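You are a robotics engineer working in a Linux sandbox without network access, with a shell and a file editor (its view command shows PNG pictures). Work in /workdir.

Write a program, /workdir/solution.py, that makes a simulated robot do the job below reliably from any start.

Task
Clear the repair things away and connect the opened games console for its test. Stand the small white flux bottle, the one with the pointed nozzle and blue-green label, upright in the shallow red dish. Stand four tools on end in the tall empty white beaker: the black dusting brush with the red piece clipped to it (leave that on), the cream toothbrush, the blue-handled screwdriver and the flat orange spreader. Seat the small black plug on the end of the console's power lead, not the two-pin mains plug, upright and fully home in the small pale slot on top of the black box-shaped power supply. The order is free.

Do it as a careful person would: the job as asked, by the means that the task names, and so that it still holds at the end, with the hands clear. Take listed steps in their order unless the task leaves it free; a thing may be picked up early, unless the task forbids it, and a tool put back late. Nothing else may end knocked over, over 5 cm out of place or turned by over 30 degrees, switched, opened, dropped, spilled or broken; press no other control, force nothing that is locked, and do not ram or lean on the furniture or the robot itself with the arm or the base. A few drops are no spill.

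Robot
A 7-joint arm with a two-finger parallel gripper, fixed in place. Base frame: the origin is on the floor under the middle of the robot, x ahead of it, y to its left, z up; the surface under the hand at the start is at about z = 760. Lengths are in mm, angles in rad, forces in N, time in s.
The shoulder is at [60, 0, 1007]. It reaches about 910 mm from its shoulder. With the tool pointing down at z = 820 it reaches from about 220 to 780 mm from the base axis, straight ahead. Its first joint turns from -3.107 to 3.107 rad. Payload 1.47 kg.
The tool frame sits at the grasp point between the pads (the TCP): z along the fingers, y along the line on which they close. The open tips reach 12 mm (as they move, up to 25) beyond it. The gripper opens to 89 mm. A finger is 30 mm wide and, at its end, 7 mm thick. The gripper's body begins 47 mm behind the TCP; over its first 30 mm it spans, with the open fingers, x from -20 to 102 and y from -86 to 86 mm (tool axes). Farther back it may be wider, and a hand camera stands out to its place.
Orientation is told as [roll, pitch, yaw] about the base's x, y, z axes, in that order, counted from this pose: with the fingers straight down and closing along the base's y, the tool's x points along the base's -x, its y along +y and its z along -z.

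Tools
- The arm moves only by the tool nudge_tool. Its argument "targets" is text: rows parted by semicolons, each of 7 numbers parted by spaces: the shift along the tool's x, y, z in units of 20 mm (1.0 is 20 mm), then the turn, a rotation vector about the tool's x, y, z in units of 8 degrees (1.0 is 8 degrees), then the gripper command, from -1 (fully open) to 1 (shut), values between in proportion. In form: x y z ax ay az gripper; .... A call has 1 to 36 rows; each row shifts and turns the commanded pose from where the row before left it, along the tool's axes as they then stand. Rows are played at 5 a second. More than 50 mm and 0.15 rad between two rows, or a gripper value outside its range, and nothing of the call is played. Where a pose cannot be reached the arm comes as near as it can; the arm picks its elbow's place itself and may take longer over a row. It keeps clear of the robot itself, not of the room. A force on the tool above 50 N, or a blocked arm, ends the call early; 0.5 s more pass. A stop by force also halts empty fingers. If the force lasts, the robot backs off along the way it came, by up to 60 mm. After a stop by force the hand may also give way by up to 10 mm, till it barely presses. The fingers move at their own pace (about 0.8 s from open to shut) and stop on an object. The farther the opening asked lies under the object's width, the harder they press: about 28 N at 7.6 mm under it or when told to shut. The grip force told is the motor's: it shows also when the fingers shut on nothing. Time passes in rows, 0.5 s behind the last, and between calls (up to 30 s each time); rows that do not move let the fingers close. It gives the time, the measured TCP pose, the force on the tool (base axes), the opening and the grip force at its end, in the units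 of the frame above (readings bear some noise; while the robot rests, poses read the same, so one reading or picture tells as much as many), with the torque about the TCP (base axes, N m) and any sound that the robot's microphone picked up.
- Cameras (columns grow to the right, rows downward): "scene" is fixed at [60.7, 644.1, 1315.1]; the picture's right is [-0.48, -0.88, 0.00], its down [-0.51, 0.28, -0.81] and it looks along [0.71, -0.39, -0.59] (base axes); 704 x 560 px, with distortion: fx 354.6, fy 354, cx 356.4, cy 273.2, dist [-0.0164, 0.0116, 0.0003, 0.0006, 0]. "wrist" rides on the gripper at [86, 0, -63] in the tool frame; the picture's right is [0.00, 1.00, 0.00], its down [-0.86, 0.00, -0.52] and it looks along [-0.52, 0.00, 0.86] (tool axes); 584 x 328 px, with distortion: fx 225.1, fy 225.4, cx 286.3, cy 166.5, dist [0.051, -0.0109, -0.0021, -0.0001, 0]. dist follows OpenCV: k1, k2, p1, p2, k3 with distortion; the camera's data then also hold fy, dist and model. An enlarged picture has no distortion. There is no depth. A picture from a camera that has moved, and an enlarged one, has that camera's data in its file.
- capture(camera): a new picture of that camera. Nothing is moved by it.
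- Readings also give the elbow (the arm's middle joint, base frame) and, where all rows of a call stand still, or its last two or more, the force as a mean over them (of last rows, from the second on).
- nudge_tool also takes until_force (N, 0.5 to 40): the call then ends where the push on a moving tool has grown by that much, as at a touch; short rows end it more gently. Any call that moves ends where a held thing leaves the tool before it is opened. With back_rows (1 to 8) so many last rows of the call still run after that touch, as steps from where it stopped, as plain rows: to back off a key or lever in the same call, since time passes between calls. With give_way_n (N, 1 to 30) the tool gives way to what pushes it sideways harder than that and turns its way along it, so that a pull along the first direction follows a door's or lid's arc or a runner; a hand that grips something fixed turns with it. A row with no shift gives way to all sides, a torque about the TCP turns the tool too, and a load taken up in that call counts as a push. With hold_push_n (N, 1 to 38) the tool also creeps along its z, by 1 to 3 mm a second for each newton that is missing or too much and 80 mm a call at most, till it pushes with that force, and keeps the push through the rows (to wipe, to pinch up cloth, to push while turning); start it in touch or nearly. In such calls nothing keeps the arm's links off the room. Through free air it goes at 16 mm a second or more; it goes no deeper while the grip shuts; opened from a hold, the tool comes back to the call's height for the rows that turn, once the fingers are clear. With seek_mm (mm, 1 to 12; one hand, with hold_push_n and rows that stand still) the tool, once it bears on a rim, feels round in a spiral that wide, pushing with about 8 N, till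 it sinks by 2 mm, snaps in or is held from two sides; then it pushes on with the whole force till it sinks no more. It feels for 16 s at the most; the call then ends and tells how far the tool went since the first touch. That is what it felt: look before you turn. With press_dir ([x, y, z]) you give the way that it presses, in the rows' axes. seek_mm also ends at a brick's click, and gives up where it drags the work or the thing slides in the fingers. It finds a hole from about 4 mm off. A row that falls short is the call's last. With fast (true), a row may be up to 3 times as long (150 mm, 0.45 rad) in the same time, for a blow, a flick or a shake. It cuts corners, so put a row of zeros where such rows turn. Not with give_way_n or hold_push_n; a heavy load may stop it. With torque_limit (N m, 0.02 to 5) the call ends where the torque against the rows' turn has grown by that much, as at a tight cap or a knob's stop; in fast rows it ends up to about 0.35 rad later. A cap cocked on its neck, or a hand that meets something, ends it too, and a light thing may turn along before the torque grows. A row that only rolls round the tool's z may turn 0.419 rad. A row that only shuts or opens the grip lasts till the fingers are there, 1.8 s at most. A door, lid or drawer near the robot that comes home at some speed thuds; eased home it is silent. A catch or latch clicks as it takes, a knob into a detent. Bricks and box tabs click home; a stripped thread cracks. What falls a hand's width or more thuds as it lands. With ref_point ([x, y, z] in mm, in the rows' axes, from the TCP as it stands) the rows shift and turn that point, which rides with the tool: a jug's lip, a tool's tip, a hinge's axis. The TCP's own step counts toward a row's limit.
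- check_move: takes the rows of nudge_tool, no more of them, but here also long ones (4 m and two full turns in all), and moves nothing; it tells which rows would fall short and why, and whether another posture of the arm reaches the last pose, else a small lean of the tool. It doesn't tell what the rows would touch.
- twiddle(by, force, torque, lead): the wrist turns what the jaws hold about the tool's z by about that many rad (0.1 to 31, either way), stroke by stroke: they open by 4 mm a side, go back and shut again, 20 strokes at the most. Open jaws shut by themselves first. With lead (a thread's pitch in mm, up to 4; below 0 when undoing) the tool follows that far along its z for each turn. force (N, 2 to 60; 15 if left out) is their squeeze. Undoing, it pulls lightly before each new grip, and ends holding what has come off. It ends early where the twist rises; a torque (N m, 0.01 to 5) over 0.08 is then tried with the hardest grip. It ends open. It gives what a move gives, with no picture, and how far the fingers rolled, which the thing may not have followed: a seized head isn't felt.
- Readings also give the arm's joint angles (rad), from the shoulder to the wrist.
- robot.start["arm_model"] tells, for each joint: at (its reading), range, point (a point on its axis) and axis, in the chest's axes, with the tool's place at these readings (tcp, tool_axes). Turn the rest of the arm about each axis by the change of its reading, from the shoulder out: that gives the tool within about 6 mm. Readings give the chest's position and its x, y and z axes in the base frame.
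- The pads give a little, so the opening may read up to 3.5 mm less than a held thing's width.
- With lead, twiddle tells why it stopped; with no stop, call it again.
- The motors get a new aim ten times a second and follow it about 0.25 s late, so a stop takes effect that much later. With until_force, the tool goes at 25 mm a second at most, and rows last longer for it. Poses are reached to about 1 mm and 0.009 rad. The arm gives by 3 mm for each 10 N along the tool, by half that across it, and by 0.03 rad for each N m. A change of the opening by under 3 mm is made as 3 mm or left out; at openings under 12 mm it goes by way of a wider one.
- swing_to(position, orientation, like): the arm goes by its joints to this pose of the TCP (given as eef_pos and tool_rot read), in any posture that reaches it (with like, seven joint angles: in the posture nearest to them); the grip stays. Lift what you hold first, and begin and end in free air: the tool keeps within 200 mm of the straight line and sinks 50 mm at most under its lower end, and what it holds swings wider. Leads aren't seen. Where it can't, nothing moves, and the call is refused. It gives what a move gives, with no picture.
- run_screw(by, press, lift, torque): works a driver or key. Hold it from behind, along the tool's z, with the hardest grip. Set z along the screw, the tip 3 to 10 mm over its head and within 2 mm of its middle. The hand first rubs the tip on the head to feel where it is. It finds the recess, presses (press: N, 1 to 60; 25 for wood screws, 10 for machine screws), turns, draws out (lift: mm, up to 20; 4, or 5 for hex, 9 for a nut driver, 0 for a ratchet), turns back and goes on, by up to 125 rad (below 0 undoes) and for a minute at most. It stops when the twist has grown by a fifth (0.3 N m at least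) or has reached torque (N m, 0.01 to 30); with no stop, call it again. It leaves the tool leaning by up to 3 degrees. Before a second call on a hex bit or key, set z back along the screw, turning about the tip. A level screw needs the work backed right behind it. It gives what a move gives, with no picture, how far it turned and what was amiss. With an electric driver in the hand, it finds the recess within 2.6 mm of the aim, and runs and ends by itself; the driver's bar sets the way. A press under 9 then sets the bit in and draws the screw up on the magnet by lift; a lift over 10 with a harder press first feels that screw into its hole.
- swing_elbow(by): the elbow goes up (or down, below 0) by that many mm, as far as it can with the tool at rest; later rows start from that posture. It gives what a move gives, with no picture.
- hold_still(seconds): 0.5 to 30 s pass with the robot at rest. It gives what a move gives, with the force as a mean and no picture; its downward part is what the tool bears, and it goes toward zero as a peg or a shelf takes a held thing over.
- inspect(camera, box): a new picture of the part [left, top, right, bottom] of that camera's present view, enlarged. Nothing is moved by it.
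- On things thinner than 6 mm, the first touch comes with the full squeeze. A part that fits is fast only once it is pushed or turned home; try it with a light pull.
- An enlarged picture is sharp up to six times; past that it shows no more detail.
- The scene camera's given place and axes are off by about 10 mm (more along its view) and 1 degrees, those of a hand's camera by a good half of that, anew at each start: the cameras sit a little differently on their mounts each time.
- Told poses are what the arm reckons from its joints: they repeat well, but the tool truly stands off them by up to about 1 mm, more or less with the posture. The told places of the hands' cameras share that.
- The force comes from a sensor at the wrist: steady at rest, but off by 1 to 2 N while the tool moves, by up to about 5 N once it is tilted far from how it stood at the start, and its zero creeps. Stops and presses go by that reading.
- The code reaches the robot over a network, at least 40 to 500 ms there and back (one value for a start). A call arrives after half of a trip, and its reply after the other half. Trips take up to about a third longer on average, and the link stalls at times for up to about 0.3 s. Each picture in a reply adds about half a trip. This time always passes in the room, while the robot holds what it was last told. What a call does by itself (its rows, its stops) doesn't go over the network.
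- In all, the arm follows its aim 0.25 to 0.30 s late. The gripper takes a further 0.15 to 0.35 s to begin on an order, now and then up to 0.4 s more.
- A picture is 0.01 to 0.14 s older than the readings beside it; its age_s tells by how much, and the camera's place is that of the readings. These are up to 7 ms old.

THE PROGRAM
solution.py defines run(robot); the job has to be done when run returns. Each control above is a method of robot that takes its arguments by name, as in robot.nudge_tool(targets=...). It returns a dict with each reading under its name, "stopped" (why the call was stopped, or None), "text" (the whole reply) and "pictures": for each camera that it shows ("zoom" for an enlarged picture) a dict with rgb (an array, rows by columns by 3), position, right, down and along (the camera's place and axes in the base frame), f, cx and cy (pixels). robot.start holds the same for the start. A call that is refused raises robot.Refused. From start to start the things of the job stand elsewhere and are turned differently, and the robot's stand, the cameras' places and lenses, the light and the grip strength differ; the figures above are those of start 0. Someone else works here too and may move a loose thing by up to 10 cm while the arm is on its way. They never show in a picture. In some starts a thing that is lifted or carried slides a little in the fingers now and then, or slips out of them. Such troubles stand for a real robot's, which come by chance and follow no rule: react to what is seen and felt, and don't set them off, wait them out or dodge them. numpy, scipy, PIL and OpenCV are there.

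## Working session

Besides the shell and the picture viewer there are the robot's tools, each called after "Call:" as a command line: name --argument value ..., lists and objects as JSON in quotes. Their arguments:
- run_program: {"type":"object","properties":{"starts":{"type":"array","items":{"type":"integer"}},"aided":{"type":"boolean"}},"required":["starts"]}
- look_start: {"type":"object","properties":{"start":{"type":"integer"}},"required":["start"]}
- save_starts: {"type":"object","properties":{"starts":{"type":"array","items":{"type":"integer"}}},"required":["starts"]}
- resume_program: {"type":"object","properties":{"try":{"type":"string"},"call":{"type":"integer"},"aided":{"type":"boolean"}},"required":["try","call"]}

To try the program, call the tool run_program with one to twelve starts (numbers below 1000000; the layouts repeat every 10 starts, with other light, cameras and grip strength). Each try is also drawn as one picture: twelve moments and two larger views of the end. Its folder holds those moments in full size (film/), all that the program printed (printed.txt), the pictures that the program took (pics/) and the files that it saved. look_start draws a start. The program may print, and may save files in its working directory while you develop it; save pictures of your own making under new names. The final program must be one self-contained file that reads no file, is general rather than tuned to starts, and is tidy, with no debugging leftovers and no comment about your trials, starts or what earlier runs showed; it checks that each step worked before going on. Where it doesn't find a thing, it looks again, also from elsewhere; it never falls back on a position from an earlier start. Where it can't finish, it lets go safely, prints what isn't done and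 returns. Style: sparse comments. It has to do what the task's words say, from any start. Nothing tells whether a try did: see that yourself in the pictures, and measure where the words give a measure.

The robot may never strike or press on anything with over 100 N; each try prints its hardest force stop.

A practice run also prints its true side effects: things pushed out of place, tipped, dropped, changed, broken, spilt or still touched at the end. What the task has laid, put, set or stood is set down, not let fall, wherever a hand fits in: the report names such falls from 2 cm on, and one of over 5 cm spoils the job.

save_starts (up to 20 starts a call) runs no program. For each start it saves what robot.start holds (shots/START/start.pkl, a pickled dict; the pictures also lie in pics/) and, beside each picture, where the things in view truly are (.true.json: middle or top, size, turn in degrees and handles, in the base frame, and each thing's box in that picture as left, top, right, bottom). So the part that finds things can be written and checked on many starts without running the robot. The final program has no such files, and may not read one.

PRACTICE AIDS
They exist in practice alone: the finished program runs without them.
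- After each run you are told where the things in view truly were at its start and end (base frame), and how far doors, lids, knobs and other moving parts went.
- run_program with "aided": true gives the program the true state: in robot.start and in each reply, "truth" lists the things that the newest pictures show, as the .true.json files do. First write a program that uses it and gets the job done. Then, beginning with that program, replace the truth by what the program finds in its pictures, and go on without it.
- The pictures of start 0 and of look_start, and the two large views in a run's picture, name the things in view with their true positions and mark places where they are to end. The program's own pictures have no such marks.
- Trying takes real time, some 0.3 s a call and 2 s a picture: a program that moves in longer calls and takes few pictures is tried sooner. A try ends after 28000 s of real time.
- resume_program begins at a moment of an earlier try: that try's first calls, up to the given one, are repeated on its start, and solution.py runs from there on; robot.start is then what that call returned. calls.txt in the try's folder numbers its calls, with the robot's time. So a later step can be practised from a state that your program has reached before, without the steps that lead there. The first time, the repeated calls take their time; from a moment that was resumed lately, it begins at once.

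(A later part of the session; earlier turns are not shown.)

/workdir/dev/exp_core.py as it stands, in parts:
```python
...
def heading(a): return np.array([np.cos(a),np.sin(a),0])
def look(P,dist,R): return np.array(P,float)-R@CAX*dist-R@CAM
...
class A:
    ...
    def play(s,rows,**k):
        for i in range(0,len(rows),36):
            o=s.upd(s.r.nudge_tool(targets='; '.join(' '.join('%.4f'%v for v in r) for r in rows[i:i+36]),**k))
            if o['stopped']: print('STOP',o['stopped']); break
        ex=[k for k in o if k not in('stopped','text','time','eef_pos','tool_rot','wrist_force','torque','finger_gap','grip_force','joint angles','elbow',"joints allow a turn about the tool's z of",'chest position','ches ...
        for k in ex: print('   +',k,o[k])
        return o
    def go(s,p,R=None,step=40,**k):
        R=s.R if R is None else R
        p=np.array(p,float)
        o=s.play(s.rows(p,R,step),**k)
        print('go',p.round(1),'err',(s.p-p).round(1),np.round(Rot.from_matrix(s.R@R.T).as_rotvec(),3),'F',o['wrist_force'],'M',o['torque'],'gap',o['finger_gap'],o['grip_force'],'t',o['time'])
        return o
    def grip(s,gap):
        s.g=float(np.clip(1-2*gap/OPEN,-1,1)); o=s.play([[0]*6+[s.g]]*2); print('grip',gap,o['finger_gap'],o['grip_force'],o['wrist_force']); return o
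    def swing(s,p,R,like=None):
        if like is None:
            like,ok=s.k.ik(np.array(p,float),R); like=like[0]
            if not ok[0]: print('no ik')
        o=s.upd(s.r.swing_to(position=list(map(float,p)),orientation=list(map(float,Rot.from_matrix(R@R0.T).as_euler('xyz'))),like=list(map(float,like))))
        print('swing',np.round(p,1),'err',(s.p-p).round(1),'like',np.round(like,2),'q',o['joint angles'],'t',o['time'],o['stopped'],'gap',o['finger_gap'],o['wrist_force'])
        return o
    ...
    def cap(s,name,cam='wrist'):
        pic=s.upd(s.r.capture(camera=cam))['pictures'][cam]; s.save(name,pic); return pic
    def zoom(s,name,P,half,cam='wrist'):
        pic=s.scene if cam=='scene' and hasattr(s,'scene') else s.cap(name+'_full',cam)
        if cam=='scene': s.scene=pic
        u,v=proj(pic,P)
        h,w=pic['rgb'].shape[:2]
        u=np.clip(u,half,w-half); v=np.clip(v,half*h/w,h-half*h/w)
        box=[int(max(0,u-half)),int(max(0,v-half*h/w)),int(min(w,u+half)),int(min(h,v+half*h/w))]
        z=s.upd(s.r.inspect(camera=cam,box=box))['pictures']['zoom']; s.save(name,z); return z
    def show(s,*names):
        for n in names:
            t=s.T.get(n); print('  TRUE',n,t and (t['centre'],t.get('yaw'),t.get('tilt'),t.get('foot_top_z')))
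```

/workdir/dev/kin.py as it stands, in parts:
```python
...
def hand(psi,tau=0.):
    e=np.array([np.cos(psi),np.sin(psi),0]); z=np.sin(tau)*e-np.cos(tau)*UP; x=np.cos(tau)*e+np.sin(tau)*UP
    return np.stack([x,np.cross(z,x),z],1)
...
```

View /workdir/v/m.png

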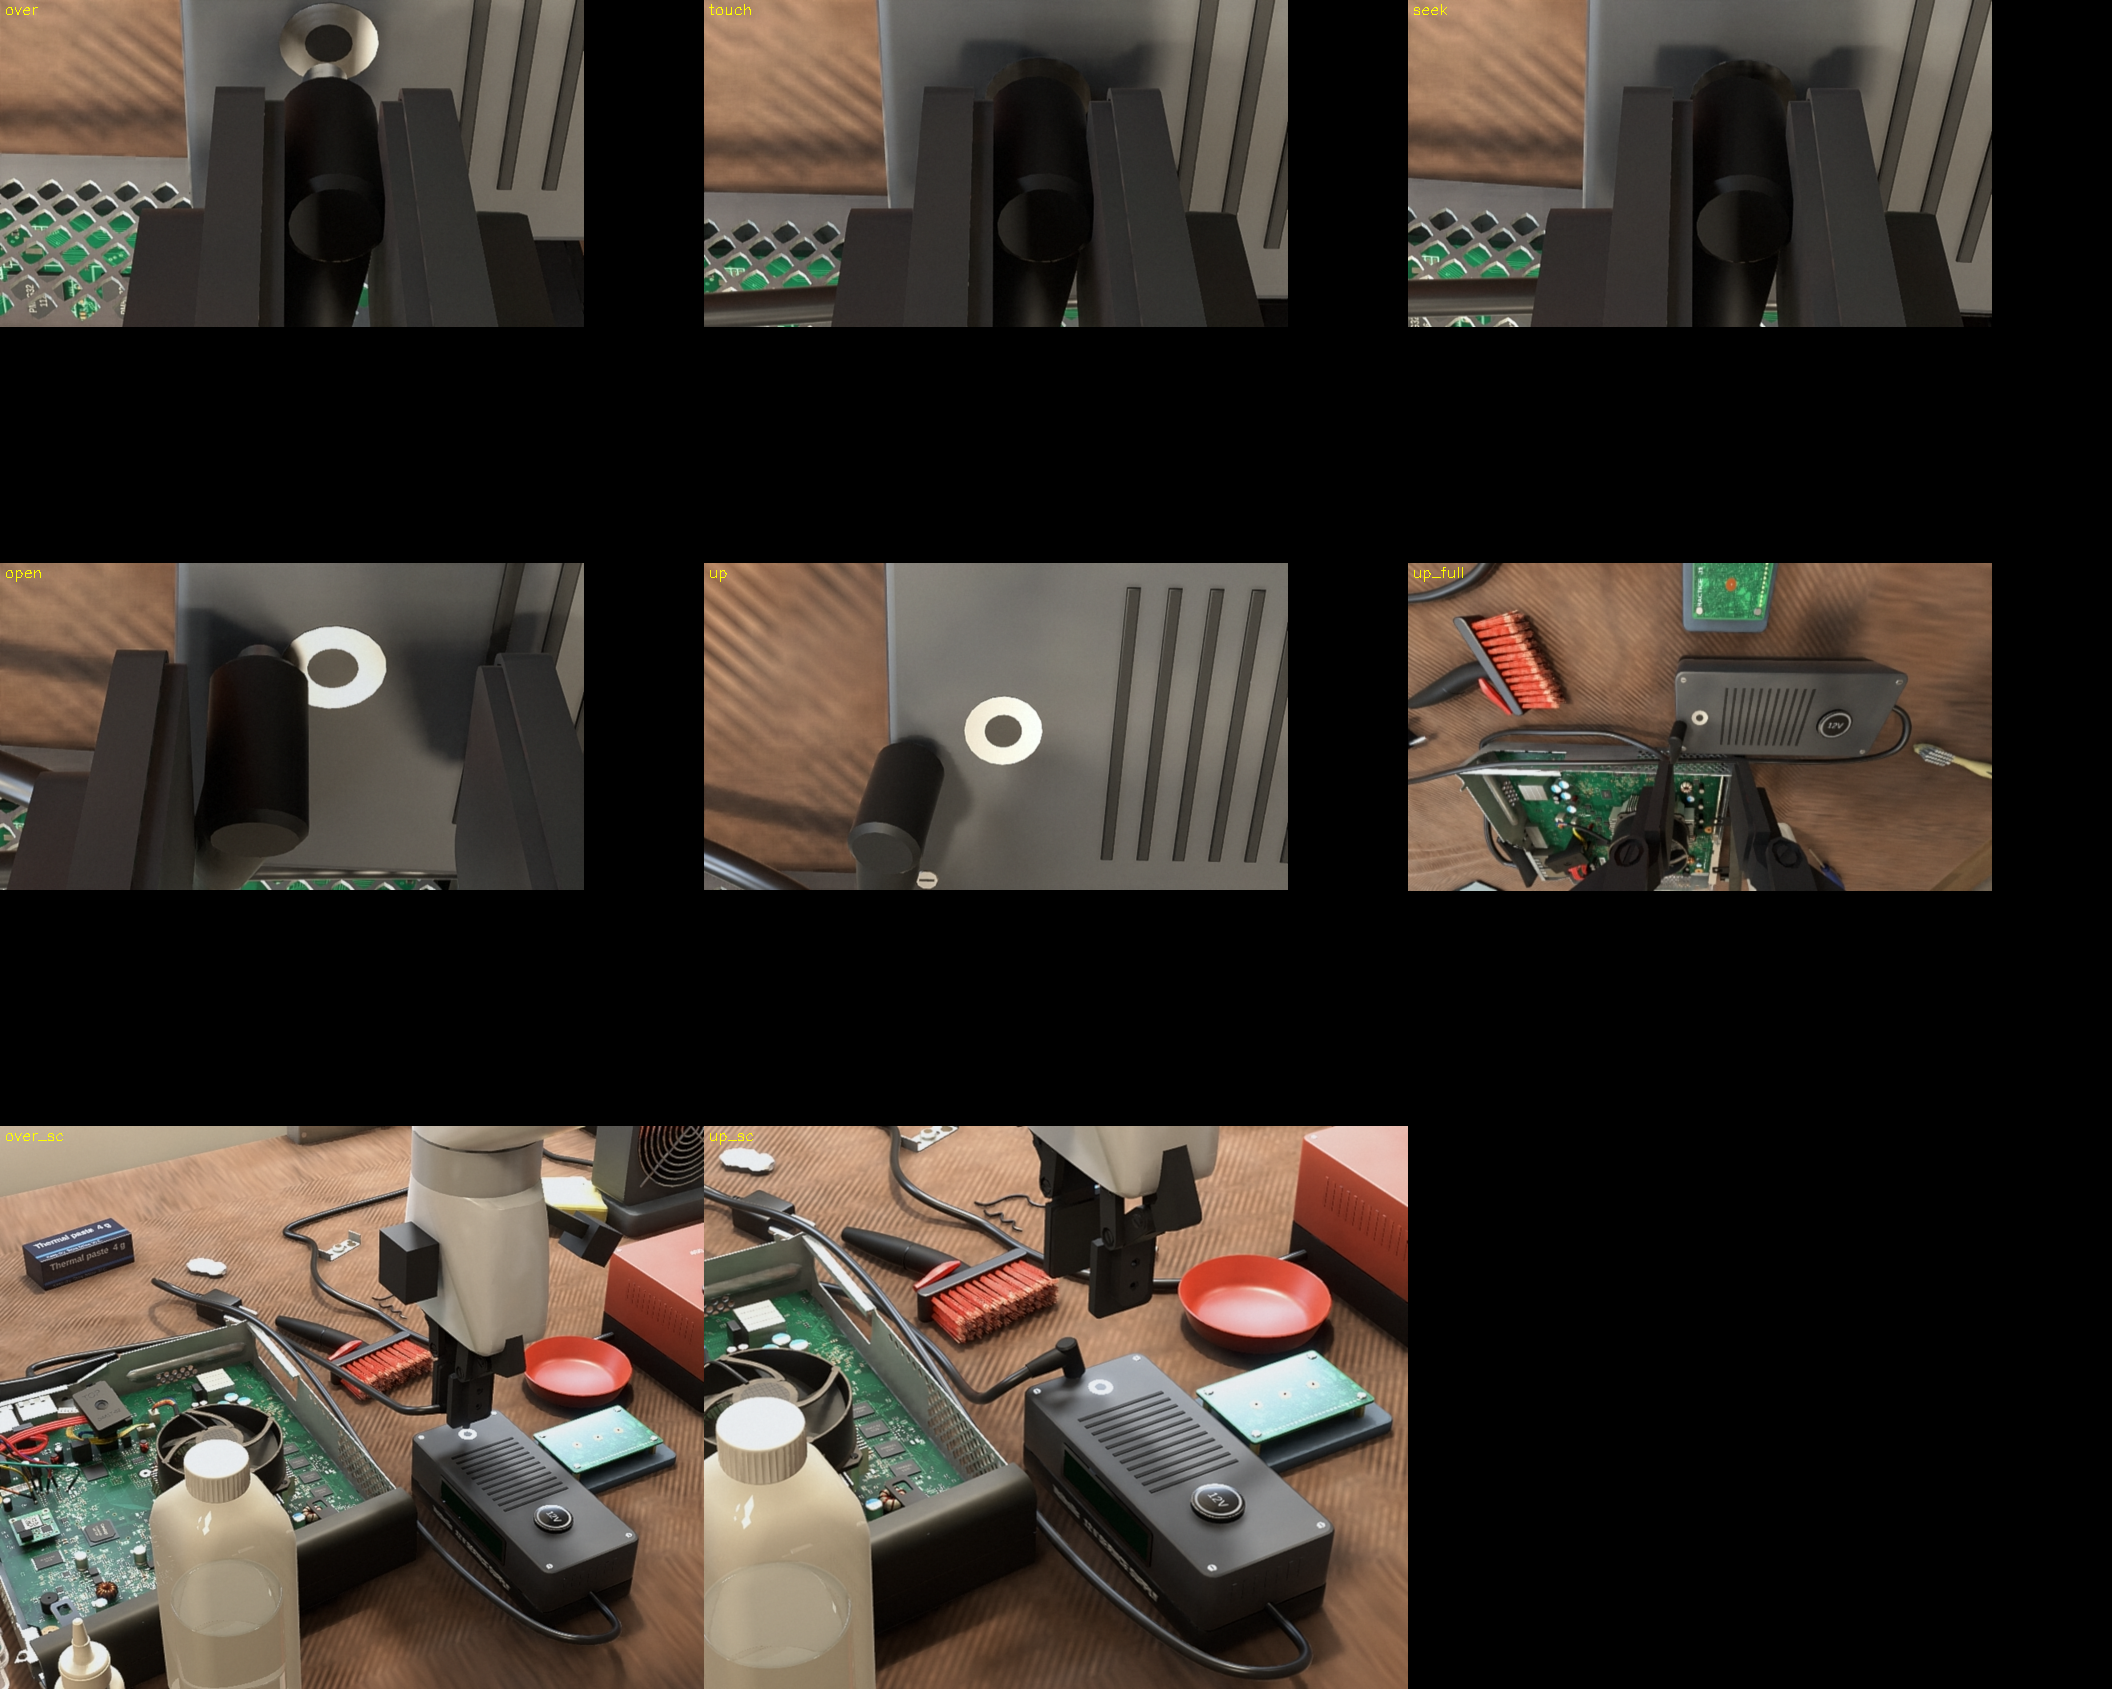

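```bash
cd /workdir; cat dev/kin.py dev/exp_core.py > solution.py; cat >> solution.py <<'E'
def run(robot):
    a=A(robot); a.g=1
    S=np.array([620,255,808.]); R=hand(-90*D,0)
    a.go([619.5,259,846],R,step=5)
    a.zoom('over',a.p+[0,0,-28],60); a.show('console lead plug')
    for i in range(16):
        o=a.play([[0,0,.05,0,0,0,1]])
        print(i,a.p,o['wrist_force'],o['torque'],a.T['console lead plug']['centre'],a.T['console lead plug']['tilt'],a.T['console power supply']['centre'])
        if o['wrist_force'][2]>30: break
        if i in(5,8,11): a.zoom('d%d'%i,a.p+[0,0,-28],60)
    a.zoom('seek',a.p+[0,0,-28],60); a.show('console lead plug')
    a.grip(30); a.zoom('open',a.p+[0,0,-28],60); a.show('console lead plug')
    a.go(a.p+[0,0,60],R,step=10); a.zoom('up',S,60); a.show('console lead plug','console power supply')
E
```

```text
(no output)
```

Call:
resume_program --try "007_start4" --call 26 --aided true

```text
start 4: the program ran to its end; ended at 67 s after 33 calls; force stops 0; side effects: none; picture: runs/008_start4/film.png
truly, at the start (base frame, mm): flux bottle middle [505.0, 557.0, 803.0], turned 111.0 degrees; screw dish top [690.0, 110.0, 764.0], turned -90.0 degrees; dusting brush middle [818.0, 241.0, 769.0], turned -81.0 degrees; water beaker middle [371.0, 43.0, 825.0], turned 10.0 degrees; toothbrush middle [309.0, 340.0, 767.0], turned 162.0 degrees; torx screwdriver middle [420.0, 539.0, 767.0], turned -53.0 degrees; paste spreader middle [257.0, 131.0, 764.0], turned 79.0 degrees; console lead plug middle [688.0, 277.0, 771.0], turned -89.0 degrees; console power supply middle [560.0, 255.0, 784.0], turned 180.0 degrees; soldering station power key middle [640.0, 28.0, 846.0], slid to -0.0 (shut 0.0, open 2.0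); soldering iron lead middle [530.0, -6.0, 769.0]; temperature dial middle [682.0, -24.0, 853.0], turned to -120.0 degrees (shut -120.0, open 120.0)
truly, at the end (base frame, mm): flux bottle middle [505.0, 557.0, 803.0], turned 111.0 degrees; screw dish top [690.0, 110.0, 764.0], turned -90.0 degrees; dusting brush middle [818.0, 241.0, 769.0], turned -81.0 degrees; water beaker middle [371.0, 43.0, 825.0], turned 10.0 degrees; toothbrush middle [309.0, 340.0, 767.0], turned 162.0 degrees; torx screwdriver middle [420.0, 539.0, 767.0], turned -53.0 degrees; paste spreader middle [257.0, 131.0, 764.0], turned 79.0 degrees; console lead plug middle [638.0, 269.0, 816.0], turned -99.0 degrees; console power supply middle [560.0, 255.0, 784.0], turned 180.0 degrees; 12 V key middle [520.0, 258.0, 810.0], slid to -0.0 (shut 0.0, open 2.0); power brick cord middle [695.0, 314.0, 790.0]; practice board middle [605.0, 155.0, 770.0], turned -90.0 degrees; cooling fan rotor middle [671.0, 412.0, 813.0], turned to -0.0 degrees (shut 0.0, open 360.0); keycap puller middle [791.0, 257.0, 780.0], turned -81.0 degrees; screw dish middle [690.0, 110.0, 770.0], turned -90.0 degrees; console front cover middle [579.0, 451.0, 785.0], turned -90.0 degrees
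truly, parts that move: soldering station power key slides from 0 (shut) to 2 (open) mm: -0 at the start, -0 to -0 on the way, -0 at the end; temperature dial turns from -120 (shut) to 120 (open) degrees: -120 at the start, -120 to -120 on the way, -120 at the end; cooling fan rotor turns from 0 (shut) to 360 (open) degrees: -0 at the start, -0 to -0 on the way, -0 at the end; 12 V key slides from 0 (shut) to 2 (open) mm: -0 at the start, -0 to -0 on the way, -0 at the end
go [619.5 259.  846. ] err [-0.4  0.2  0.8] [ 0.004  0.002 -0.002] F [5.9, 0.5, -1.0] M [0.01, -0.1, -0.17] gap 10.9 28.3 t 39.3
  TRUE console lead plug ([620.0, 261.0, 827.0], -94.0, 7, [816.0, 838.0])
0 [619.  258.9 845.9] [5.7, 0.8, -1.1] [-0.02, -0.14, -0.17] [620.0, 261.0, 826.0] 7 [560.0, 255.0, 784.0]
1 [619.2 259.2 844.4] [4.5, 0.7, -0.9] [-0.03, -0.13, -0.14] [620.0, 261.0, 824.0] 7 [560.0, 255.0, 784.0]
2 [618.9 258.8 843.6] [4.4, 0.6, -0.4] [0.0, -0.12, -0.13] [620.0, 261.0, 823.0] 7 [560.0, 255.0, 784.0]
3 [618.6 259.3 842.9] [4.5, 0.5, -0.5] [0.01, -0.08, -0.13] [620.0, 262.0, 823.0] 7 [560.0, 255.0, 784.0]
4 [618.9 259.4 842.3] [5.4, 1.0, -0.7] [0.02, -0.1, -0.12] [620.0, 262.0, 822.0] 6 [560.0, 254.0, 784.0]
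5 [619.1 259.4 841.6] [5.2, 1.1, -0.1] [0.0, -0.12, -0.11] [620.0, 262.0, 821.0] 6 [560.0, 254.0, 784.0]
6 [619.2 259.4 840.8] [5.2, 1.2, 0.3] [-0.02, -0.12, -0.13] [620.0, 262.0, 820.0] 6 [560.0, 254.0, 784.0]
7 [619.4 259.5 840.7] [3.9, 0.7, 2.2] [-0.05, -0.14, -0.14] [620.0, 262.0, 820.0] 6 [560.0, 254.0, 784.0]
8 [619.4 259.5 840.6] [4.5, 0.1, 3.6] [-0.07, -0.08, -0.13] [620.0, 262.0, 820.0] 6 [560.0, 254.0, 784.0]
9 [619.4 259.6 840.4] [3.7, -0.3, 4.4] [-0.06, -0.12, -0.13] [620.0, 262.0, 820.0] 6 [560.0, 254.0, 784.0]
10 [619.4 259.6 840.3] [3.5, -0.6, 5.1] [-0.05, -0.1, -0.13] [620.0, 262.0, 820.0] 6 [560.0, 254.0, 784.0]
11 [619.5 259.6 840.3] [2.9, -0.6, 6.6] [-0.1, -0.08, -0.13] [620.0, 262.0, 820.0] 6 [560.0, 254.0, 784.0]
12 [619.6 259.6 840.2] [2.1, -1.1, 8.0] [-0.1, -0.06, -0.14] [621.0, 262.0, 820.0] 6 [560.0, 254.0, 784.0]
13 [619.7 259.6 840.2] [1.3, -1.6, 9.9] [-0.08, -0.04, -0.14] [621.0, 262.0, 820.0] 6 [560.0, 254.0, 784.0]
14 [619.7 259.6 840.1] [1.4, -0.6, 10.8] [-0.13, -0.03, -0.14] [621.0, 262.0, 820.0] 6 [560.0, 254.0, 784.0]
15 [619.9 259.7 840. ] [-0.1, -2.1, 12.6] [-0.13, 0.02, -0.14] [621.0, 262.0, 820.0] 6 [560.0, 255.0, 784.0]
  TRUE console lead plug ([621.0, 262.0, 820.0], -94.0, 6, [809.0, 830.0])
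grip 30 29.7 0.0 [0.0, 0.0, 0.3]
  TRUE console lead plug ([630.0, 266.0, 816.0], -102.0, 20, [802.0, 830.0])
go [619.7 259.5 900.9] err [ -2.8  -0.1 -10.8] [0.002 0.007 0.007] F [-0.2, -0.1, 0.1] M [0.01, -0.03, 0.0] gap 29.7 0.0 t 65.8
  TRUE console lead plug ([638.0, 269.0, 816.0], -99.0, 16, [803.0, 829.0])
  TRUE console power supply ([560.0, 255.0, 784.0], 180.0, 0, [760.0, 808.0])
```

```bash
cd /workdir; cat dev/kin.py dev/exp_core.py > solution.py; cat >> solution.py <<'E'
def run(robot):
    a=A(robot); a.g=1
    S=np.array([620,255,808.]); R=hand(-90*D,0)
    a.go([619.5,259,846],R,step=5)
    a.go([619.5,259,836],R,step=2,until_force=3)
    for F in(15,22,30,38):
        o=a.play([[0]*6+[1]]*8,hold_push_n=F)
        print(F,a.p,o['wrist_force'],o['mean force'],o['torque'],a.T['console lead plug']['centre'],a.T['console lead plug']['tilt'],a.T['console power supply']['centre'])
        a.zoom('d%d'%F,a.p+[0,0,-28],60);a.show('console lead plug')
    a.go(a.p+[0,0,8],R,step=2)
    a.grip(30); a.zoom('open',a.p+[0,0,-28],60); a.show('console lead plug')
    a.go(a.p+[0,0,60],R,step=10); a.zoom('up',S,60); a.show('console lead plug','console power supply')
E
```

```text
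(no output)
```

Call:
resume_program --try "007_start4" --call 26 --aided true

```text
start 4: the program ran to its end; ended at 62 s after 21 calls; force stops 0; side effects: none; picture: runs/009_start4/film.png
truly, at the start (base frame, mm): flux bottle middle [505.0, 557.0, 803.0], turned 111.0 degrees; screw dish top [690.0, 110.0, 764.0], turned -90.0 degrees; dusting brush middle [818.0, 241.0, 769.0], turned -81.0 degrees; water beaker middle [371.0, 43.0, 825.0], turned 10.0 degrees; toothbrush middle [309.0, 340.0, 767.0], turned 162.0 degrees; torx screwdriver middle [420.0, 539.0, 767.0], turned -53.0 degrees; paste spreader middle [257.0, 131.0, 764.0], turned 79.0 degrees; console lead plug middle [688.0, 277.0, 771.0], turned -89.0 degrees; console power supply middle [560.0, 255.0, 784.0], turned 180.0 degrees; soldering station power key middle [640.0, 28.0, 846.0], slid to -0.0 (shut 0.0, open 2.0); soldering iron lead middle [530.0, -6.0, 769.0]; temperature dial middle [682.0, -24.0, 853.0], turned to -120.0 degrees (shut -120.0, open 120.0)
truly, at the end (base frame, mm): flux bottle middle [505.0, 557.0, 803.0], turned 111.0 degrees; screw dish top [690.0, 110.0, 764.0], turned -90.0 degrees; dusting brush middle [818.0, 241.0, 769.0], turned -81.0 degrees; water beaker middle [371.0, 43.0, 825.0], turned 10.0 degrees; toothbrush middle [309.0, 340.0, 767.0], turned 162.0 degrees; torx screwdriver middle [420.0, 539.0, 767.0], turned -53.0 degrees; paste spreader middle [257.0, 131.0, 764.0], turned 79.0 degrees; console lead plug middle [623.0, 262.0, 818.0], turned -95.0 degrees; console power supply middle [562.0, 254.0, 784.0], turned 180.0 degrees; 12 V key middle [522.0, 258.0, 810.0], slid to -0.0 (shut 0.0, open 2.0); power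 brick cord middle [696.0, 314.0, 790.0]; practice board middle [605.0, 155.0, 770.0], turned -90.0 degrees; cooling fan rotor middle [671.0, 412.0, 813.0], turned to -0.0 degrees (shut 0.0, open 360.0); keycap puller middle [791.0, 257.0, 780.0], turned -81.0 degrees; screw dish middle [690.0, 110.0, 770.0], turned -90.0 degrees; console power lead middle [787.0, 348.0, 798.0]
truly, parts that move: soldering station power key slides from 0 (shut) to 2 (open) mm: -0 at the start, -0 to -0 on the way, -0 at the end; temperature dial turns from -120 (shut) to 120 (open) degrees: -120 at the start, -120 to -120 on the way, -120 at the end; 12 V key slides from 0 (shut) to 2 (open) mm: -0 at the start, -0 to -0 on the way, -0 at the end; cooling fan rotor turns from 0 (shut) to 360 (open) degrees: -0 at the start, -0 to -0 on the way, -0 at the end
go [619.5 259.  846. ] err [-0.6 -0.1  0.6] [ 0.003  0.002 -0.004] F [6.1, 0.8, -1.2] M [-0.03, -0.08, -0.18] gap 10.9 27.6 t 39.3
STOP stopped in row 6: the force on the tool changed by as much as was asked; the commanded pose now lies on the row's line, as far along as the tool got
go [619.5 259.  836. ] err [0.5 0.  5.3] [ 0.    -0.002  0.005] F [4.3, 1.1, -0.7] M [-0.03, -0.14, -0.18] gap 10.9 28.3 t 41.2
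15 [620.6 259.6 839.7] [-0.8, -2.3, 14.9] [-0.14, -1.77, 12.71] [-0.17, 0.08, -0.19] [622.0, 262.0, 819.0] 6 [560.0, 254.0, 784.0]
  TRUE console lead plug ([622.0, 262.0, 819.0], -94.0, 6, [808.0, 830.0])
   + heard snap
22 [621.  260.8 837.6] [-3.9, -2.3, 22.1] [-2.72, -1.77, 19.74] [-0.19, 0.11, -0.22] [622.0, 263.0, 818.0] 0 [560.0, 254.0, 784.0]
  TRUE console lead plug ([622.0, 263.0, 818.0], -94.0, 0, [808.0, 827.0])
30 [621.1 261.2 834.8] [-6.5, -3.5, 26.8] [-7.23, -3.9, 27.63] [-0.13, 0.2, -0.23] [622.0, 263.0, 818.0] 0 [561.0, 254.0, 784.0]
  TRUE console lead plug ([622.0, 263.0, 818.0], -94.0, 0, [808.0, 827.0])
38 [620.9 261.4 832.5] [-11.1, -5.1, 37.8] [-10.04, -4.67, 35.48] [-0.25, 0.45, -0.26] [622.0, 263.0, 818.0] 0 [561.0, 254.0, 784.0]
  TRUE console lead plug ([622.0, 263.0, 818.0], -94.0, 0, [808.0, 827.0])
   + heard pop
go [620.9 261.4 840.5] err [ 0.1  0.  -8. ] [ 0.002 -0.005  0.003] F [-3.8, -1.7, 25.3] M [-0.22, 0.33, -0.29] gap 10.9 28.4 t 56.1
   + heard snap
grip 30 29.7 0.0 [1.1, 0.5, 1.8]
  TRUE console lead plug ([623.0, 262.0, 818.0], -95.0, 0, [808.0, 827.0])
go [621.4 262.1 892.2] err [ -3.5  -2.2 -19.9] [-0.007  0.01   0.003] F [-0.5, -0.2, 0.1] M [0.02, -0.07, 0.0] gap 29.7 0.0 t 61.5
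  TRUE console lead plug ([623.0, 262.0, 818.0], -95.0, 0, [808.0, 827.0])
  TRUE console power supply ([562.0, 254.0, 784.0], 180.0, 0, [760.0, 808.0])
```

```bash
cd /workdir; cat dev/kin.py dev/exp_core.py > solution.py; cat >> solution.py <<'E'
def run(robot):
    a=A(robot); a.g=1
    R=hand(-90*D,0)
    def st(tag):
        t=a.T['console lead plug']; u=a.T['console power supply']
        print('##',tag,a.p,a.o['wrist_force'],a.o.get('heard'),t['centre'],t['yaw'],t['tilt'],u['centre'],u['yaw'])
    for dx,dy in((5,0),(0,5),(0,-5),(-5,0),(3.5,0),(0,3.5),(0,-3.5),(-3.5,0),(2,0),(0,2),(0,-2),(-2,0),(0,0)):
        for k in range(2):
            t=np.array(a.T['console lead plug']['centre']); u=np.array(a.T['console power supply']['centre'])
            a.go(a.p+[u[0]+62+dx-t[0],u[1]+7.5+dy-t[1],824-t[2]],R,step=5)
        st('pre %s %s'%(dx,dy))
        o=a.play([[0,0,.1,0,0,0,1]]*20,until_force=24); st('push')
        if o.get('heard'):
            for k in range(12):
                o=a.play([[0,0,-.1,0,0,0,1]]); st('pull')
                if o.get('heard'): break
        a.go(a.p+[0,0,5],R,step=3)
E
```

```text
(no output)
```

Call:
resume_program --try "007_start4" --call 26 --aided true

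```text
start 4: the program ran to its end; ended at 141 s after 64 calls; force stops 0; side effects: power brick/cap is still touched; picture: runs/010_start4/film.png
truly, at the start (base frame, mm): flux bottle middle [505.0, 557.0, 803.0], turned 111.0 degrees; screw dish top [690.0, 110.0, 764.0], turned -90.0 degrees; dusting brush middle [818.0, 241.0, 769.0], turned -81.0 degrees; water beaker middle [371.0, 43.0, 825.0], turned 10.0 degrees; toothbrush middle [309.0, 340.0, 767.0], turned 162.0 degrees; torx screwdriver middle [420.0, 539.0, 767.0], turned -53.0 degrees; paste spreader middle [257.0, 131.0, 764.0], turned 79.0 degrees; console lead plug middle [688.0, 277.0, 771.0], turned -89.0 degrees; console power supply middle [560.0, 255.0, 784.0], turned 180.0 degrees; soldering station power key middle [640.0, 28.0, 846.0], slid to -0.0 (shut 0.0, open 2.0); soldering iron lead middle [530.0, -6.0, 769.0]; temperature dial middle [682.0, -24.0, 853.0], turned to -120.0 degrees (shut -120.0, open 120.0)
truly, at the end (base frame, mm): flux bottle middle [505.0, 557.0, 803.0], turned 111.0 degrees; screw dish top [690.0, 110.0, 764.0], turned -90.0 degrees; dusting brush middle [818.0, 241.0, 769.0], turned -81.0 degrees; water beaker middle [371.0, 43.0, 825.0], turned 10.0 degrees; toothbrush middle [309.0, 340.0, 767.0], turned 162.0 degrees; torx screwdriver middle [420.0, 539.0, 767.0], turned -53.0 degrees; paste spreader middle [257.0, 131.0, 764.0], turned 79.0 degrees; console lead plug middle [653.0, 258.0, 823.0], turned -93.0 degrees; console power supply middle [594.0, 249.0, 787.0], turned -180.0 degrees; 12 V key middle [553.0, 252.0, 811.0], slid to -0.0 (shut 0.0, open 2.0); power brick cord middle [724.0, 312.0, 774.0]; practice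 board middle [605.0, 155.0, 770.0], turned -90.0 degrees; keycap puller middle [791.0, 257.0, 780.0], turned -81.0 degrees; cooling fan rotor middle [670.0, 412.0, 813.0], turned to -0.0 degrees (shut 0.0, open 360.0); screw dish middle [690.0, 110.0, 770.0], turned -90.0 degrees; console power lead middle [801.0, 344.0, 784.0]
truly, parts that move: soldering station power key slides from 0 (shut) to 2 (open) mm: -0 at the start, -0 to -0 on the way, -0 at the end; temperature dial turns from -120 (shut) to 120 (open) degrees: -120 at the start, -120 to -120 on the way, -120 at the end; 12 V key slides from 0 (shut) to 2 (open) mm: -0 at the start, -0 to -0 on the way, -0 at the end; cooling fan rotor turns from 0 (shut) to 360 (open) degrees: -0 at the start, -0 to -0 on the way, -0 at the end
.0, 267.0, 818.0] -93.0 0 [581.0, 259.0, 784.0] 180.0
go [641.  265.1 842.7] err [-1.7 -0.4 -4.3] [ 0.002  0.002 -0.004] F [-0.7, -0.3, -5.7] M [0.04, -0.08, 0.02] gap 10.9 28.0 t 120.0
go [641.3 261.2 843.4] err [0.2 0.2 1.7] [ 0.004 -0.007  0.003] F [-0.7, 0.1, -6.0] M [0.04, -0.21, -0.04] gap 11.2 27.9 t 121.2
go [644.5 258.9 844.1] err [ 0.7 -0.6  2. ] [-0.004  0.007  0.002] F [0.1, -0.2, -5.7] M [0.1, -0.25, -0.01] gap 11.6 27.8 t 122.2
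## pre 0 -2 [645.2 258.3 846.1] [0.1, -0.2, -5.7] None [646.0, 260.0, 826.0] -94.0 3 [588.0, 252.0, 789.0] 180.0
STOP stopped in row 13: the force on the tool changed by as much as was asked; the commanded pose now lies on the row's line, as far along as the tool got
## push [645.6 258.9 837.3] [-0.2, -0.9, -0.8] None [646.0, 261.0, 818.0] -94.0 0 [586.0, 252.0, 784.0] 180.0
go [645.6 258.9 842.3] err [-0.5 -0.5 -0.4] [-0.    -0.002 -0.004] F [-1.2, -0.7, -5.5] M [0.09, -0.19, -0.05] gap 11.2 28.2 t 126.9
go [645.1 257.9 843.9] err [-0.4  0.4  0.2] [-0.002 -0.005 -0.002] F [-0.6, 0.1, -5.7] M [0.03, -0.2, -0.04] gap 11.2 28.0 t 127.9
go [645.7 257.8 844.1] err [0.3 0.4 0.1] [ 0.001 -0.002  0.005] F [-0.6, 0.2, -5.7] M [0.03, -0.19, -0.06] gap 11.2 27.6 t 129.0
## pre -2 0 [646.  258.2 844.2] [-0.6, 0.2, -5.7] None [647.0, 260.0, 824.0] -93.0 2 [588.0, 252.0, 788.0] -180.0
STOP stopped in row 12: the force on the tool changed by as much as was asked; the commanded pose now lies on the row's line, as far along as the tool got
## push [646.7 257.5 837.6] [-0.3, -0.3, -1.1] None [647.0, 259.0, 818.0] -93.0 0 [587.0, 251.0, 784.0] -180.0
go [646.7 257.5 842.6] err [-1.5  0.3 -1.1] [-0.    -0.002 -0.002] F [-0.6, -0.1, -5.4] M [0.01, -0.14, 0.01] gap 11.2 28.0 t 133.4
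go [648.2 256.3 843.5] err [0.6 0.2 0.9] [ 0.002 -0.004 -0.004] F [-0.6, 0.1, -5.6] M [0.01, -0.22, -0.03] gap 11.2 28.0 t 134.4
go [651.8 256.  843.4] err [ 0.7 -0.1  0. ] [-0.002  0.002  0.005] F [0.1, 0.0, -5.1] M [0.12, -0.12, -0.03] gap 11.2 28.4 t 135.5
## pre 0 0 [652.5 255.9 843.4] [0.1, 0.0, -5.1] None [653.0, 258.0, 823.0] -93.0 2 [594.0, 249.0, 787.0] -180.0
STOP stopped in row 12: the force on the tool changed by as much as was asked; the commanded pose now lies on the row's line, as far along as the tool got
## push [652.5 256.  837.6] [-0.2, -0.5, -1.0] None [653.0, 258.0, 818.0] -93.0 0 [593.0, 249.0, 784.0] -180.0
go [652.5 256.  842.6] err [-0.1 -0.1  0. ] [-0.002 -0.002 -0.004] F [-0.4, -0.3, -5.3] M [0.09, -0.14, -0.03] gap 11.2 27.8 t 140.7
```

```bash
cd /workdir; grep '##' runs/010_start4/printed.txt
```

```text
## pre 5 0 [626.1 260.6 843.4] [1.9, -0.5, -0.4] None [627.0, 263.0, 823.0] -94.0 6 [560.0, 255.0, 784.0] 180.0
## push [625.8 263.2 837. ] [1.2, 0.1, 0.4] None [627.0, 265.0, 818.0] -94.0 1 [560.0, 255.0, 784.0] -180.0
## pre 0 5 [621.1 264.7 842.5] [4.3, 0.4, -0.6] None [622.0, 266.0, 823.0] -95.0 1 [560.0, 255.0, 784.0] 180.0
## push [621.2 265.4 837. ] [3.1, 0.3, -0.7] None [622.0, 267.0, 817.0] -95.0 1 [560.0, 255.0, 784.0] -180.0
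## pre 0 -5 [621.5 254.3 844. ] [3.0, 0.6, -0.2] None [623.0, 256.0, 824.0] -94.0 0 [560.0, 255.0, 784.0] -180.0
## push [622.4 255.2 837.1] [2.4, 0.5, 0.0] None [623.0, 257.0, 818.0] -94.0 0 [560.0, 255.0, 784.0] -180.0
## pre -5 0 [616.5 260.5 843.1] [6.3, 0.4, -0.7] None [617.0, 262.0, 823.0] -94.0 1 [560.0, 255.0, 784.0] -180.0
## push [618.7 260.1 838.3] [3.8, -0.1, 3.8] None [620.0, 262.0, 819.0] -95.0 1 [560.0, 254.0, 784.0] 180.0
## pre 3.5 0 [623.6 260.2 843.2] [0.9, 0.1, 0.2] None [625.0, 262.0, 824.0] -94.0 1 [560.0, 254.0, 784.0] 180.0
## push [624.9 259.7 836.8] [0.2, -0.2, 1.5] None [626.0, 262.0, 817.0] -94.0 1 [560.0, 254.0, 784.0] 180.0
## pre 0 3.5 [621.7 263.8 844.7] [2.5, 0.2, 0.2] None [623.0, 266.0, 825.0] -94.0 1 [560.0, 254.0, 784.0] 180.0
## push [622.3 264.4 836.7] [1.9, 0.1, 0.4] None [623.0, 266.0, 817.0] -94.0 1 [560.0, 254.0, 784.0] 180.0
## pre 0 -3.5 [620.9 256.  844.5] [3.8, 0.5, 0.0] None [622.0, 258.0, 825.0] -94.0 1 [560.0, 254.0, 784.0] 180.0
## push [622.1 256.6 836.8] [1.7, 0.0, 0.8] None [623.0, 258.0, 817.0] -94.0 1 [560.0, 254.0, 784.0] 180.0
## pre -3.5 0 [618.3 259.5 843.6] [5.2, 0.4, -0.6] None [619.0, 261.0, 824.0] -94.0 1 [560.0, 254.0, 784.0] 180.0
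## push [619.  259.7 837. ] [1.4, -0.2, 0.7] snap [620.0, 262.0, 818.0] -94.0 1 [559.0, 254.0, 784.0] 179.0
## pull [619.  259.6 837. ] [1.4, 0.0, -1.5] None [620.0, 262.0, 818.0] -94.0 1 [559.0, 254.0, 784.0] 179.0
## pull [619.1 259.6 838.1] [2.2, 0.6, -5.1] None [620.0, 262.0, 819.0] -94.0 0 [560.0, 254.0, 785.0] 179.0
## pull [620.3 259.9 841.4] [2.5, 0.0, -5.3] None [622.0, 262.0, 822.0] -94.0 2 [562.0, 254.0, 786.0] 179.0
## pull [620.  260.1 842.3] [2.5, 0.0, -5.8] None [621.0, 262.0, 823.0] -94.0 2 [562.0, 254.0, 787.0] 179.0
## pull [619.9 259.7 844.2] [3.0, 0.2, -6.2] None [621.0, 262.0, 825.0] -94.0 3 [562.0, 254.0, 788.0] 179.0
## pull [619.9 260.2 845.9] [3.1, -0.1, -6.2] None [621.0, 262.0, 826.0] -94.0 3 [563.0, 254.0, 789.0] 179.0
## pull [620.4 260.  848.4] [3.5, -0.6, -5.8] None [622.0, 262.0, 829.0] -95.0 4 [564.0, 255.0, 790.0] 179.0
## pull [620.1 259.6 849.5] [3.2, 0.2, -6.6] None [622.0, 262.0, 830.0] -95.0 5 [564.0, 255.0, 791.0] 179.0
## pull [620.3 260.1 851.6] [3.2, -0.4, -6.7] None [622.0, 262.0, 832.0] -95.0 6 [565.0, 255.0, 792.0] 179.0
## pull [620.4 259.8 854. ] [3.5, 0.0, -7.2] None [622.0, 262.0, 834.0] -95.0 7 [566.0, 255.0, 793.0] 178.0
## pull [620.6 259.6 855.5] [3.7, 0.0, -7.2] None [622.0, 262.0, 836.0] -96.0 7 [566.0, 255.0, 794.0] 178.0
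## pull [620.7 259.5 857.1] [4.1, 0.0, -7.1] None [622.0, 261.0, 837.0] -96.0 8 [567.0, 255.0, 795.0] 178.0
## pre 2 0 [634.8 262.2 843.7] [-0.8, 0.1, -4.8] None [636.0, 264.0, 824.0] -95.0 2 [577.0, 257.0, 787.0] 179.0
## push [636.2 261.9 837.6] [-0.5, -0.6, 1.1] None [637.0, 264.0, 818.0] -94.0 0 [577.0, 256.0, 784.0] 179.0
## pre 0 2 [639.8 264.4 843.7] [-0.5, -0.6, -5.7] None [641.0, 266.0, 824.0] -94.0 2 [582.0, 258.0, 787.0] 180.0
## push [641.  265.1 837.7] [-0.6, -0.8, 0.7] None [642.0, 267.0, 818.0] -93.0 0 [581.0, 259.0, 784.0] 180.0
## pre 0 -2 [645.2 258.3 846.1] [0.1, -0.2, -5.7] None [646.0, 260.0, 826.0] -94.0 3 [588.0, 252.0, 789.0] 180.0
## push [645.6 258.9 837.3] [-0.2, -0.9, -0.8] None [646.0, 261.0, 818.0] -94.0 0 [586.0, 252.0, 784.0] 180.0
## pre -2 0 [646.  258.2 844.2] [-0.6, 0.2, -5.7] None [647.0, 260.0, 824.0] -93.0 2 [588.0, 252.0, 788.0] -180.0
## push [646.7 257.5 837.6] [-0.3, -0.3, -1.1] None [647.0, 259.0, 818.0] -93.0 0 [587.0, 251.0, 784.0] -180.0
## pre 0 0 [652.5 255.9 843.4] [0.1, 0.0, -5.1] None [653.0, 258.0, 823.0] -93.0 2 [594.0, 249.0, 787.0] -180.0
## push [652.5 256.  837.6] [-0.2, -0.5, -1.0] None [653.0, 258.0, 818.0] -93.0 0 [593.0, 249.0, 784.0] -180.0
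```

```bash
cd /workdir; cat dev/kin.py dev/exp_core.py > solution.py; cat >> solution.py <<'E'
def run(robot):
    a=A(robot); a.cap('s0','scene')
    C=lambda n:np.array(a.T[n]['centre'])
    B=C('water beaker'); br=C('dusting brush'); F=C('flux bottle'); dish=np.array(a.T['screw dish_top']['top'])
    n='dusting brush'
    bar=br+[787-818,233-241,0]; nrm=heading(9*D)
    psi=18*D; al=50*D; R=hand(psi,al)
    g=br+[812-818,236-241,0]
    low=np.array([-15,0,25.])
    p=g-R@np.array([-12,0,22.]); p[2]=TABLE+4-(R@low)[2]
    a.swing(p+[0,0,130]-heading(psi)*30,R); a.grip(36); a.zoom('b_look',br,150)
    a.go(p+[0,0,25],R); a.zoom('b_pre',g,120); a.zoom('b_sc',g+[-60,0,40],70,'scene')
    a.go(p,R,step=5,until_force=3); a.zoom('b_pre2',g,120)
    a.grip(0); a.zoom('b_held',g,120); a.show(n,'keycap puller'); Rg=a.R; pg=a.p
    a.go(a.p+[0,0,40],R,step=15); a.cap('b_lift'); a.show(n,'keycap puller')
    a.go(p+[-60,-20,150],R)
    foot=Rg.T@(br+[880-818,268-241,-2]-pg); head=Rg.T@(bar-pg)
    lean=12*D; psiB=20*D; R2=hand(psiB,al-90*D+lean)
    v=R2@(foot-head); print('foot-head',v)
    h=np.array([B[0],B[1],764-v[2]])-heading(psiB)*8
    p2=h-R2@head
    a.swing(p2+[0,0,190],R2); a.cap('b_hang'); a.show(n)
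    a.go(p2+[0,0,140],R2); a.cap('b_hover')
    a.go(p2+[0,0,50],R2,step=10,until_force=3); a.zoom('b_in0',B+[0,0,90],58,'scene')
    a.go(p2,R2,step=4,until_force=3); a.zoom('b_in',B+[0,0,90],58,'scene'); a.show(n,'water beaker')
    a.go(a.p+[0,0,2],R2); a.grip(a.gap+8); a.zoom('b_open',B+[0,0,90],58,'scene'); a.show(n,'water beaker','keycap puller')
    a.go(a.p-R2[:,2]*50,R2,step=6); a.zoom('b_out',B+[0,0,90],58,'scene'); a.go(a.p+[0,0,100],R2)
    R=hand(90*D,31*D); a.swing(look([B[0],B[1],890],230,R),R); a.zoom('b_done',B,90); a.show(n,'water beaker','keycap puller')
    psi=np.arctan2(F[1],F[0]-60)+10*D; R=hand(psi,38*D); g=np.array([F[0],F[1],820]); p=g-R[:,2]*8
    a.swing(p-R[:,2]*60+[0,0,110],R); a.grip(65); a.zoom('f_look',F,150)
    a.go(p-R[:,2]*60+[0,0,20],R); a.go(p,R,step=8,until_force=3); a.zoom('f_pre',F,150)
    a.grip(0); a.zoom('f_held',F,150); a.zoom('f_sc',g,80,'scene'); a.show('flux bottle'); off=a.R.T@(np.array([F[0],F[1],760])-a.p)
    a.go(a.p+[0,0,30],R,step=10); a.go(a.p+[0,0,130]-heading(psi)*50,R); a.cap('f_lift'); a.show('flux bottle')
    R2=hand(10*D,38*D); p2=dish-R2@off
    a.swing(p2+[-60,0,170],R2); a.cap('f_over'); a.go(p2+[0,0,40],R2); a.cap('f_over2')
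    a.go(p2-[0,0,8],R2,step=4,until_force=3); a.show('flux bottle'); a.zoom('f_in',dish+[0,0,60],58,'scene')
    a.grip(55); a.go(a.p-R2[:,2]*60+[0,0,20],R2,step=10); a.go(a.p+[0,0,60],R2); a.zoom('f_done',dish,100); a.show('flux bottle','screw dish')
E
```

```text
(no output)
```

Call:
run_program --starts '[0]' --aided true

```text
start 0: the program ran to its end; ended at 71 s after 62 calls; force stops 0; side effects: none; picture: runs/011_start0/film.png
truly, at the start (base frame, mm): flux bottle middle [560.0, 663.0, 803.0], turned -145.0 degrees; screw dish top [740.0, 110.0, 764.0], turned -90.0 degrees; dusting brush middle [868.0, 241.0, 769.0], turned -81.0 degrees; water beaker middle [460.0, 138.0, 825.0], turned -8.0 degrees; toothbrush middle [349.0, 53.0, 767.0], turned -104.0 degrees; torx screwdriver middle [401.0, 537.0, 767.0], turned -45.0 degrees; paste spreader middle [378.0, 388.0, 764.0], turned -8.0 degrees; console lead plug middle [738.0, 277.0, 771.0], turned -89.0 degrees; console power supply middle [610.0, 255.0, 784.0], turned 180.0 degrees; alcohol bottle cap middle [574.0, 472.0, 924.0], turned -89.0 degrees; 12 V key middle [570.0, 258.0, 810.0], slid to -0.0 (shut 0.0, open 2.0); isopropyl alcohol bottle middle [574.0, 472.0, 844.0], turned -89.0 degrees
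truly, at the end (base frame, mm): flux bottle middle [740.0, 109.0, 807.0], turned 162.0 degrees; screw dish top [740.0, 110.0, 764.0], turned -90.0 degrees; dusting brush middle [869.0, 234.0, 769.0], turned -82.0 degrees; water beaker middle [462.0, 140.0, 825.0], turned -11.0 degrees; toothbrush middle [349.0, 53.0, 767.0], turned -104.0 degrees; torx screwdriver middle [401.0, 537.0, 767.0], turned -45.0 degrees; paste spreader middle [378.0, 388.0, 764.0], turned -8.0 degrees; console lead plug middle [738.0, 277.0, 771.0], turned -89.0 degrees; console power supply middle [610.0, 255.0, 784.0], turned 180.0 degrees; flux bottle nozzle cap middle [740.0, 109.0, 861.0], turned 162.0 degrees; soldering station power key middle [690.0, 28.0, 846.0], slid to -0.0 (shut 0.0, open 2.0); temperature dial middle [732.0, -24.0, 853.0], turned to -120.0 degrees (shut -120.0, open 120.0); soldering station middle [720.0, 0.0, 802.0], turned -90.0 degrees; screw dish middle [740.0, 110.0, 770.0], turned -90.0 degrees; practice board middle [655.0, 155.0, 770.0], turned -90.0 degrees; case screw middle [825.0, 117.0, 762.0], turned -49.0 degrees
truly, parts that move: 12 V key slides from 0 (shut) to 2 (open) mm: -0 at the start, -0 to -0 on the way, -0 at the end; soldering station power key slides from 0 (shut) to 2 (open) mm: -0 at the start, -0 to -0 on the way, -0 at the end; temperature dial turns from -120 (shut) to 120 (open) degrees: -120 at the start, -120 to -120 on the way, -120 at the end; resistor box lid turns from 0 (shut) to 105 (open) degrees: -0 at the start, -0 to -0 on the way, -0 at the end; near box latch turns from 0 (shut) to 90 (open) degrees: -0 at the start, -0 to -0 on the way, -0 at the end
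0.3] [-0.002  0.001  0.   ] F [0.2, 0.0, -0.4] M [-0.02, 0.01, -0.06] gap 8.0 0.1 t 35.8
swing [ 460.    97.4 1021.7] err [ 0.1 -0.2  0.2] like [-0.04 -0.24  0.    2.21  0.57  1.25 -1.82] q [0.0, -0.243, -0.038, 2.211, 0.562, 1.248, -1.812] t 38.7 None gap 8.0 [-0.1, 0.3, -0.3]
  TRUE dusting brush ([869.0, 234.0, 769.0], -82.0, 0, [760.0, 779.0])
  TRUE water beaker ([462.0, 140.0, 825.0], -11.0, 0, [760.0, 890.0])
  TRUE keycap puller ([842.0, 249.0, 780.0], -82.0, 0, [775.0, 784.0])
swing [541.  625.7 983.6] err [0.5 0.6 0.2] like [ 0.89  0.72  0.    1.23  0.24  0.54 -0.37] q [0.892, 0.728, 0.007, 1.225, 0.234, 0.548, -0.363] t 41.7 None gap 8.0 [0.1, 0.4, -0.6]
grip 65 65.1 0.0 [-0.2, 0.6, -0.3]
go [541.  625.7 893.6] err [-0.8  0.3  1.3] [ 0.002 -0.001  0.   ] F [-0.1, 0.3, -0.2] M [0.0, -0.01, -0.01] gap 65.1 0.1 t 46.1
go [557.8 658.6 826.3] err [ 0.2 -0.8 -1.5] [-0.     0.002  0.002] F [-0.2, 0.4, -0.5] M [0.0, -0.03, -0.02] gap 65.1 0.1 t 50.6
grip 0 32.5 26.7 [-0.2, 0.2, -0.2]
  TRUE flux bottle ([561.0, 663.0, 803.0], -144.0, 0, [760.0, 846.0])
go [558.  657.9 855.2] err [ 0.  -0.3 -1.4] [-0.003  0.001  0.   ] F [-0.1, 0.7, -0.8] M [-0.05, -0.01, -0.03] gap 32.5 27.1 t 55.3
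go [535.3 613.1 983.8] err [0.8 0.4 1.4] [-0.001  0.002  0.002] F [-0.1, 0.4, -0.5] M [-0.04, 0.0, -0.02] gap 32.5 27.7 t 56.9
  TRUE flux bottle ([539.0, 618.0, 963.0], -144.0, 0, [920.0, 1006.0])
swing [674.6 108.5 999.2] err [0.4 2.  0.1] like [ 0.18  0.14 -0.    2.08 -0.    0.26  0.  ] q [0.19, 0.138, -0.012, 2.073, 0.003, 0.269, -0.002] t 59.7 None gap 32.5 [-0.3, 0.4, -0.6]
go [734.6 108.5 869.2] err [-0.5 -1.5  0.6] [ 0.002 -0.001 -0.004] F [-0.6, 0.6, -0.5] M [-0.06, -0.04, -0.02] gap 32.5 27.3 t 62.1
STOP stopped in row 13: the force on the tool changed by as much as was asked; the commanded pose now lies on the row's line, as far along as the tool got
go [734.6 108.5 821.2] err [ 0.3 -1.3  8. ] [ 0.    -0.002 -0.005] F [-0.6, 0.2, 0.5] M [-0.05, 0.0, 0.0] gap 31.8 27.2 t 65.7
  TRUE flux bottle ([741.0, 108.0, 807.0], 162.0, 0, [764.0, 850.0])
grip 55 55.3 0.1 [-0.5, 0.3, 0.0]
go [697.9 101.3 896.5] err [ 0.3 -0.2 -0.5] [ 0.    -0.002  0.003] F [-0.5, 0.4, -0.1] M [-0.04, -0.03, 0.0] gap 55.3 0.2 t 69.8
go [698.2 101.1 956. ] err [-0.3  0.4  0.2] [-0.002  0.005  0.004] F [-0.4, 0.1, -0.5] M [-0.01, -0.06, 0.02] gap 55.3 0.1 t 70.9
  TRUE flux bottle ([740.0, 109.0, 807.0], 162.0, 0, [764.0, 850.0])
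  TRUE screw dish ([740.0, 110.0, 770.0], -90.0, 0, [760.0, 779.0])
```

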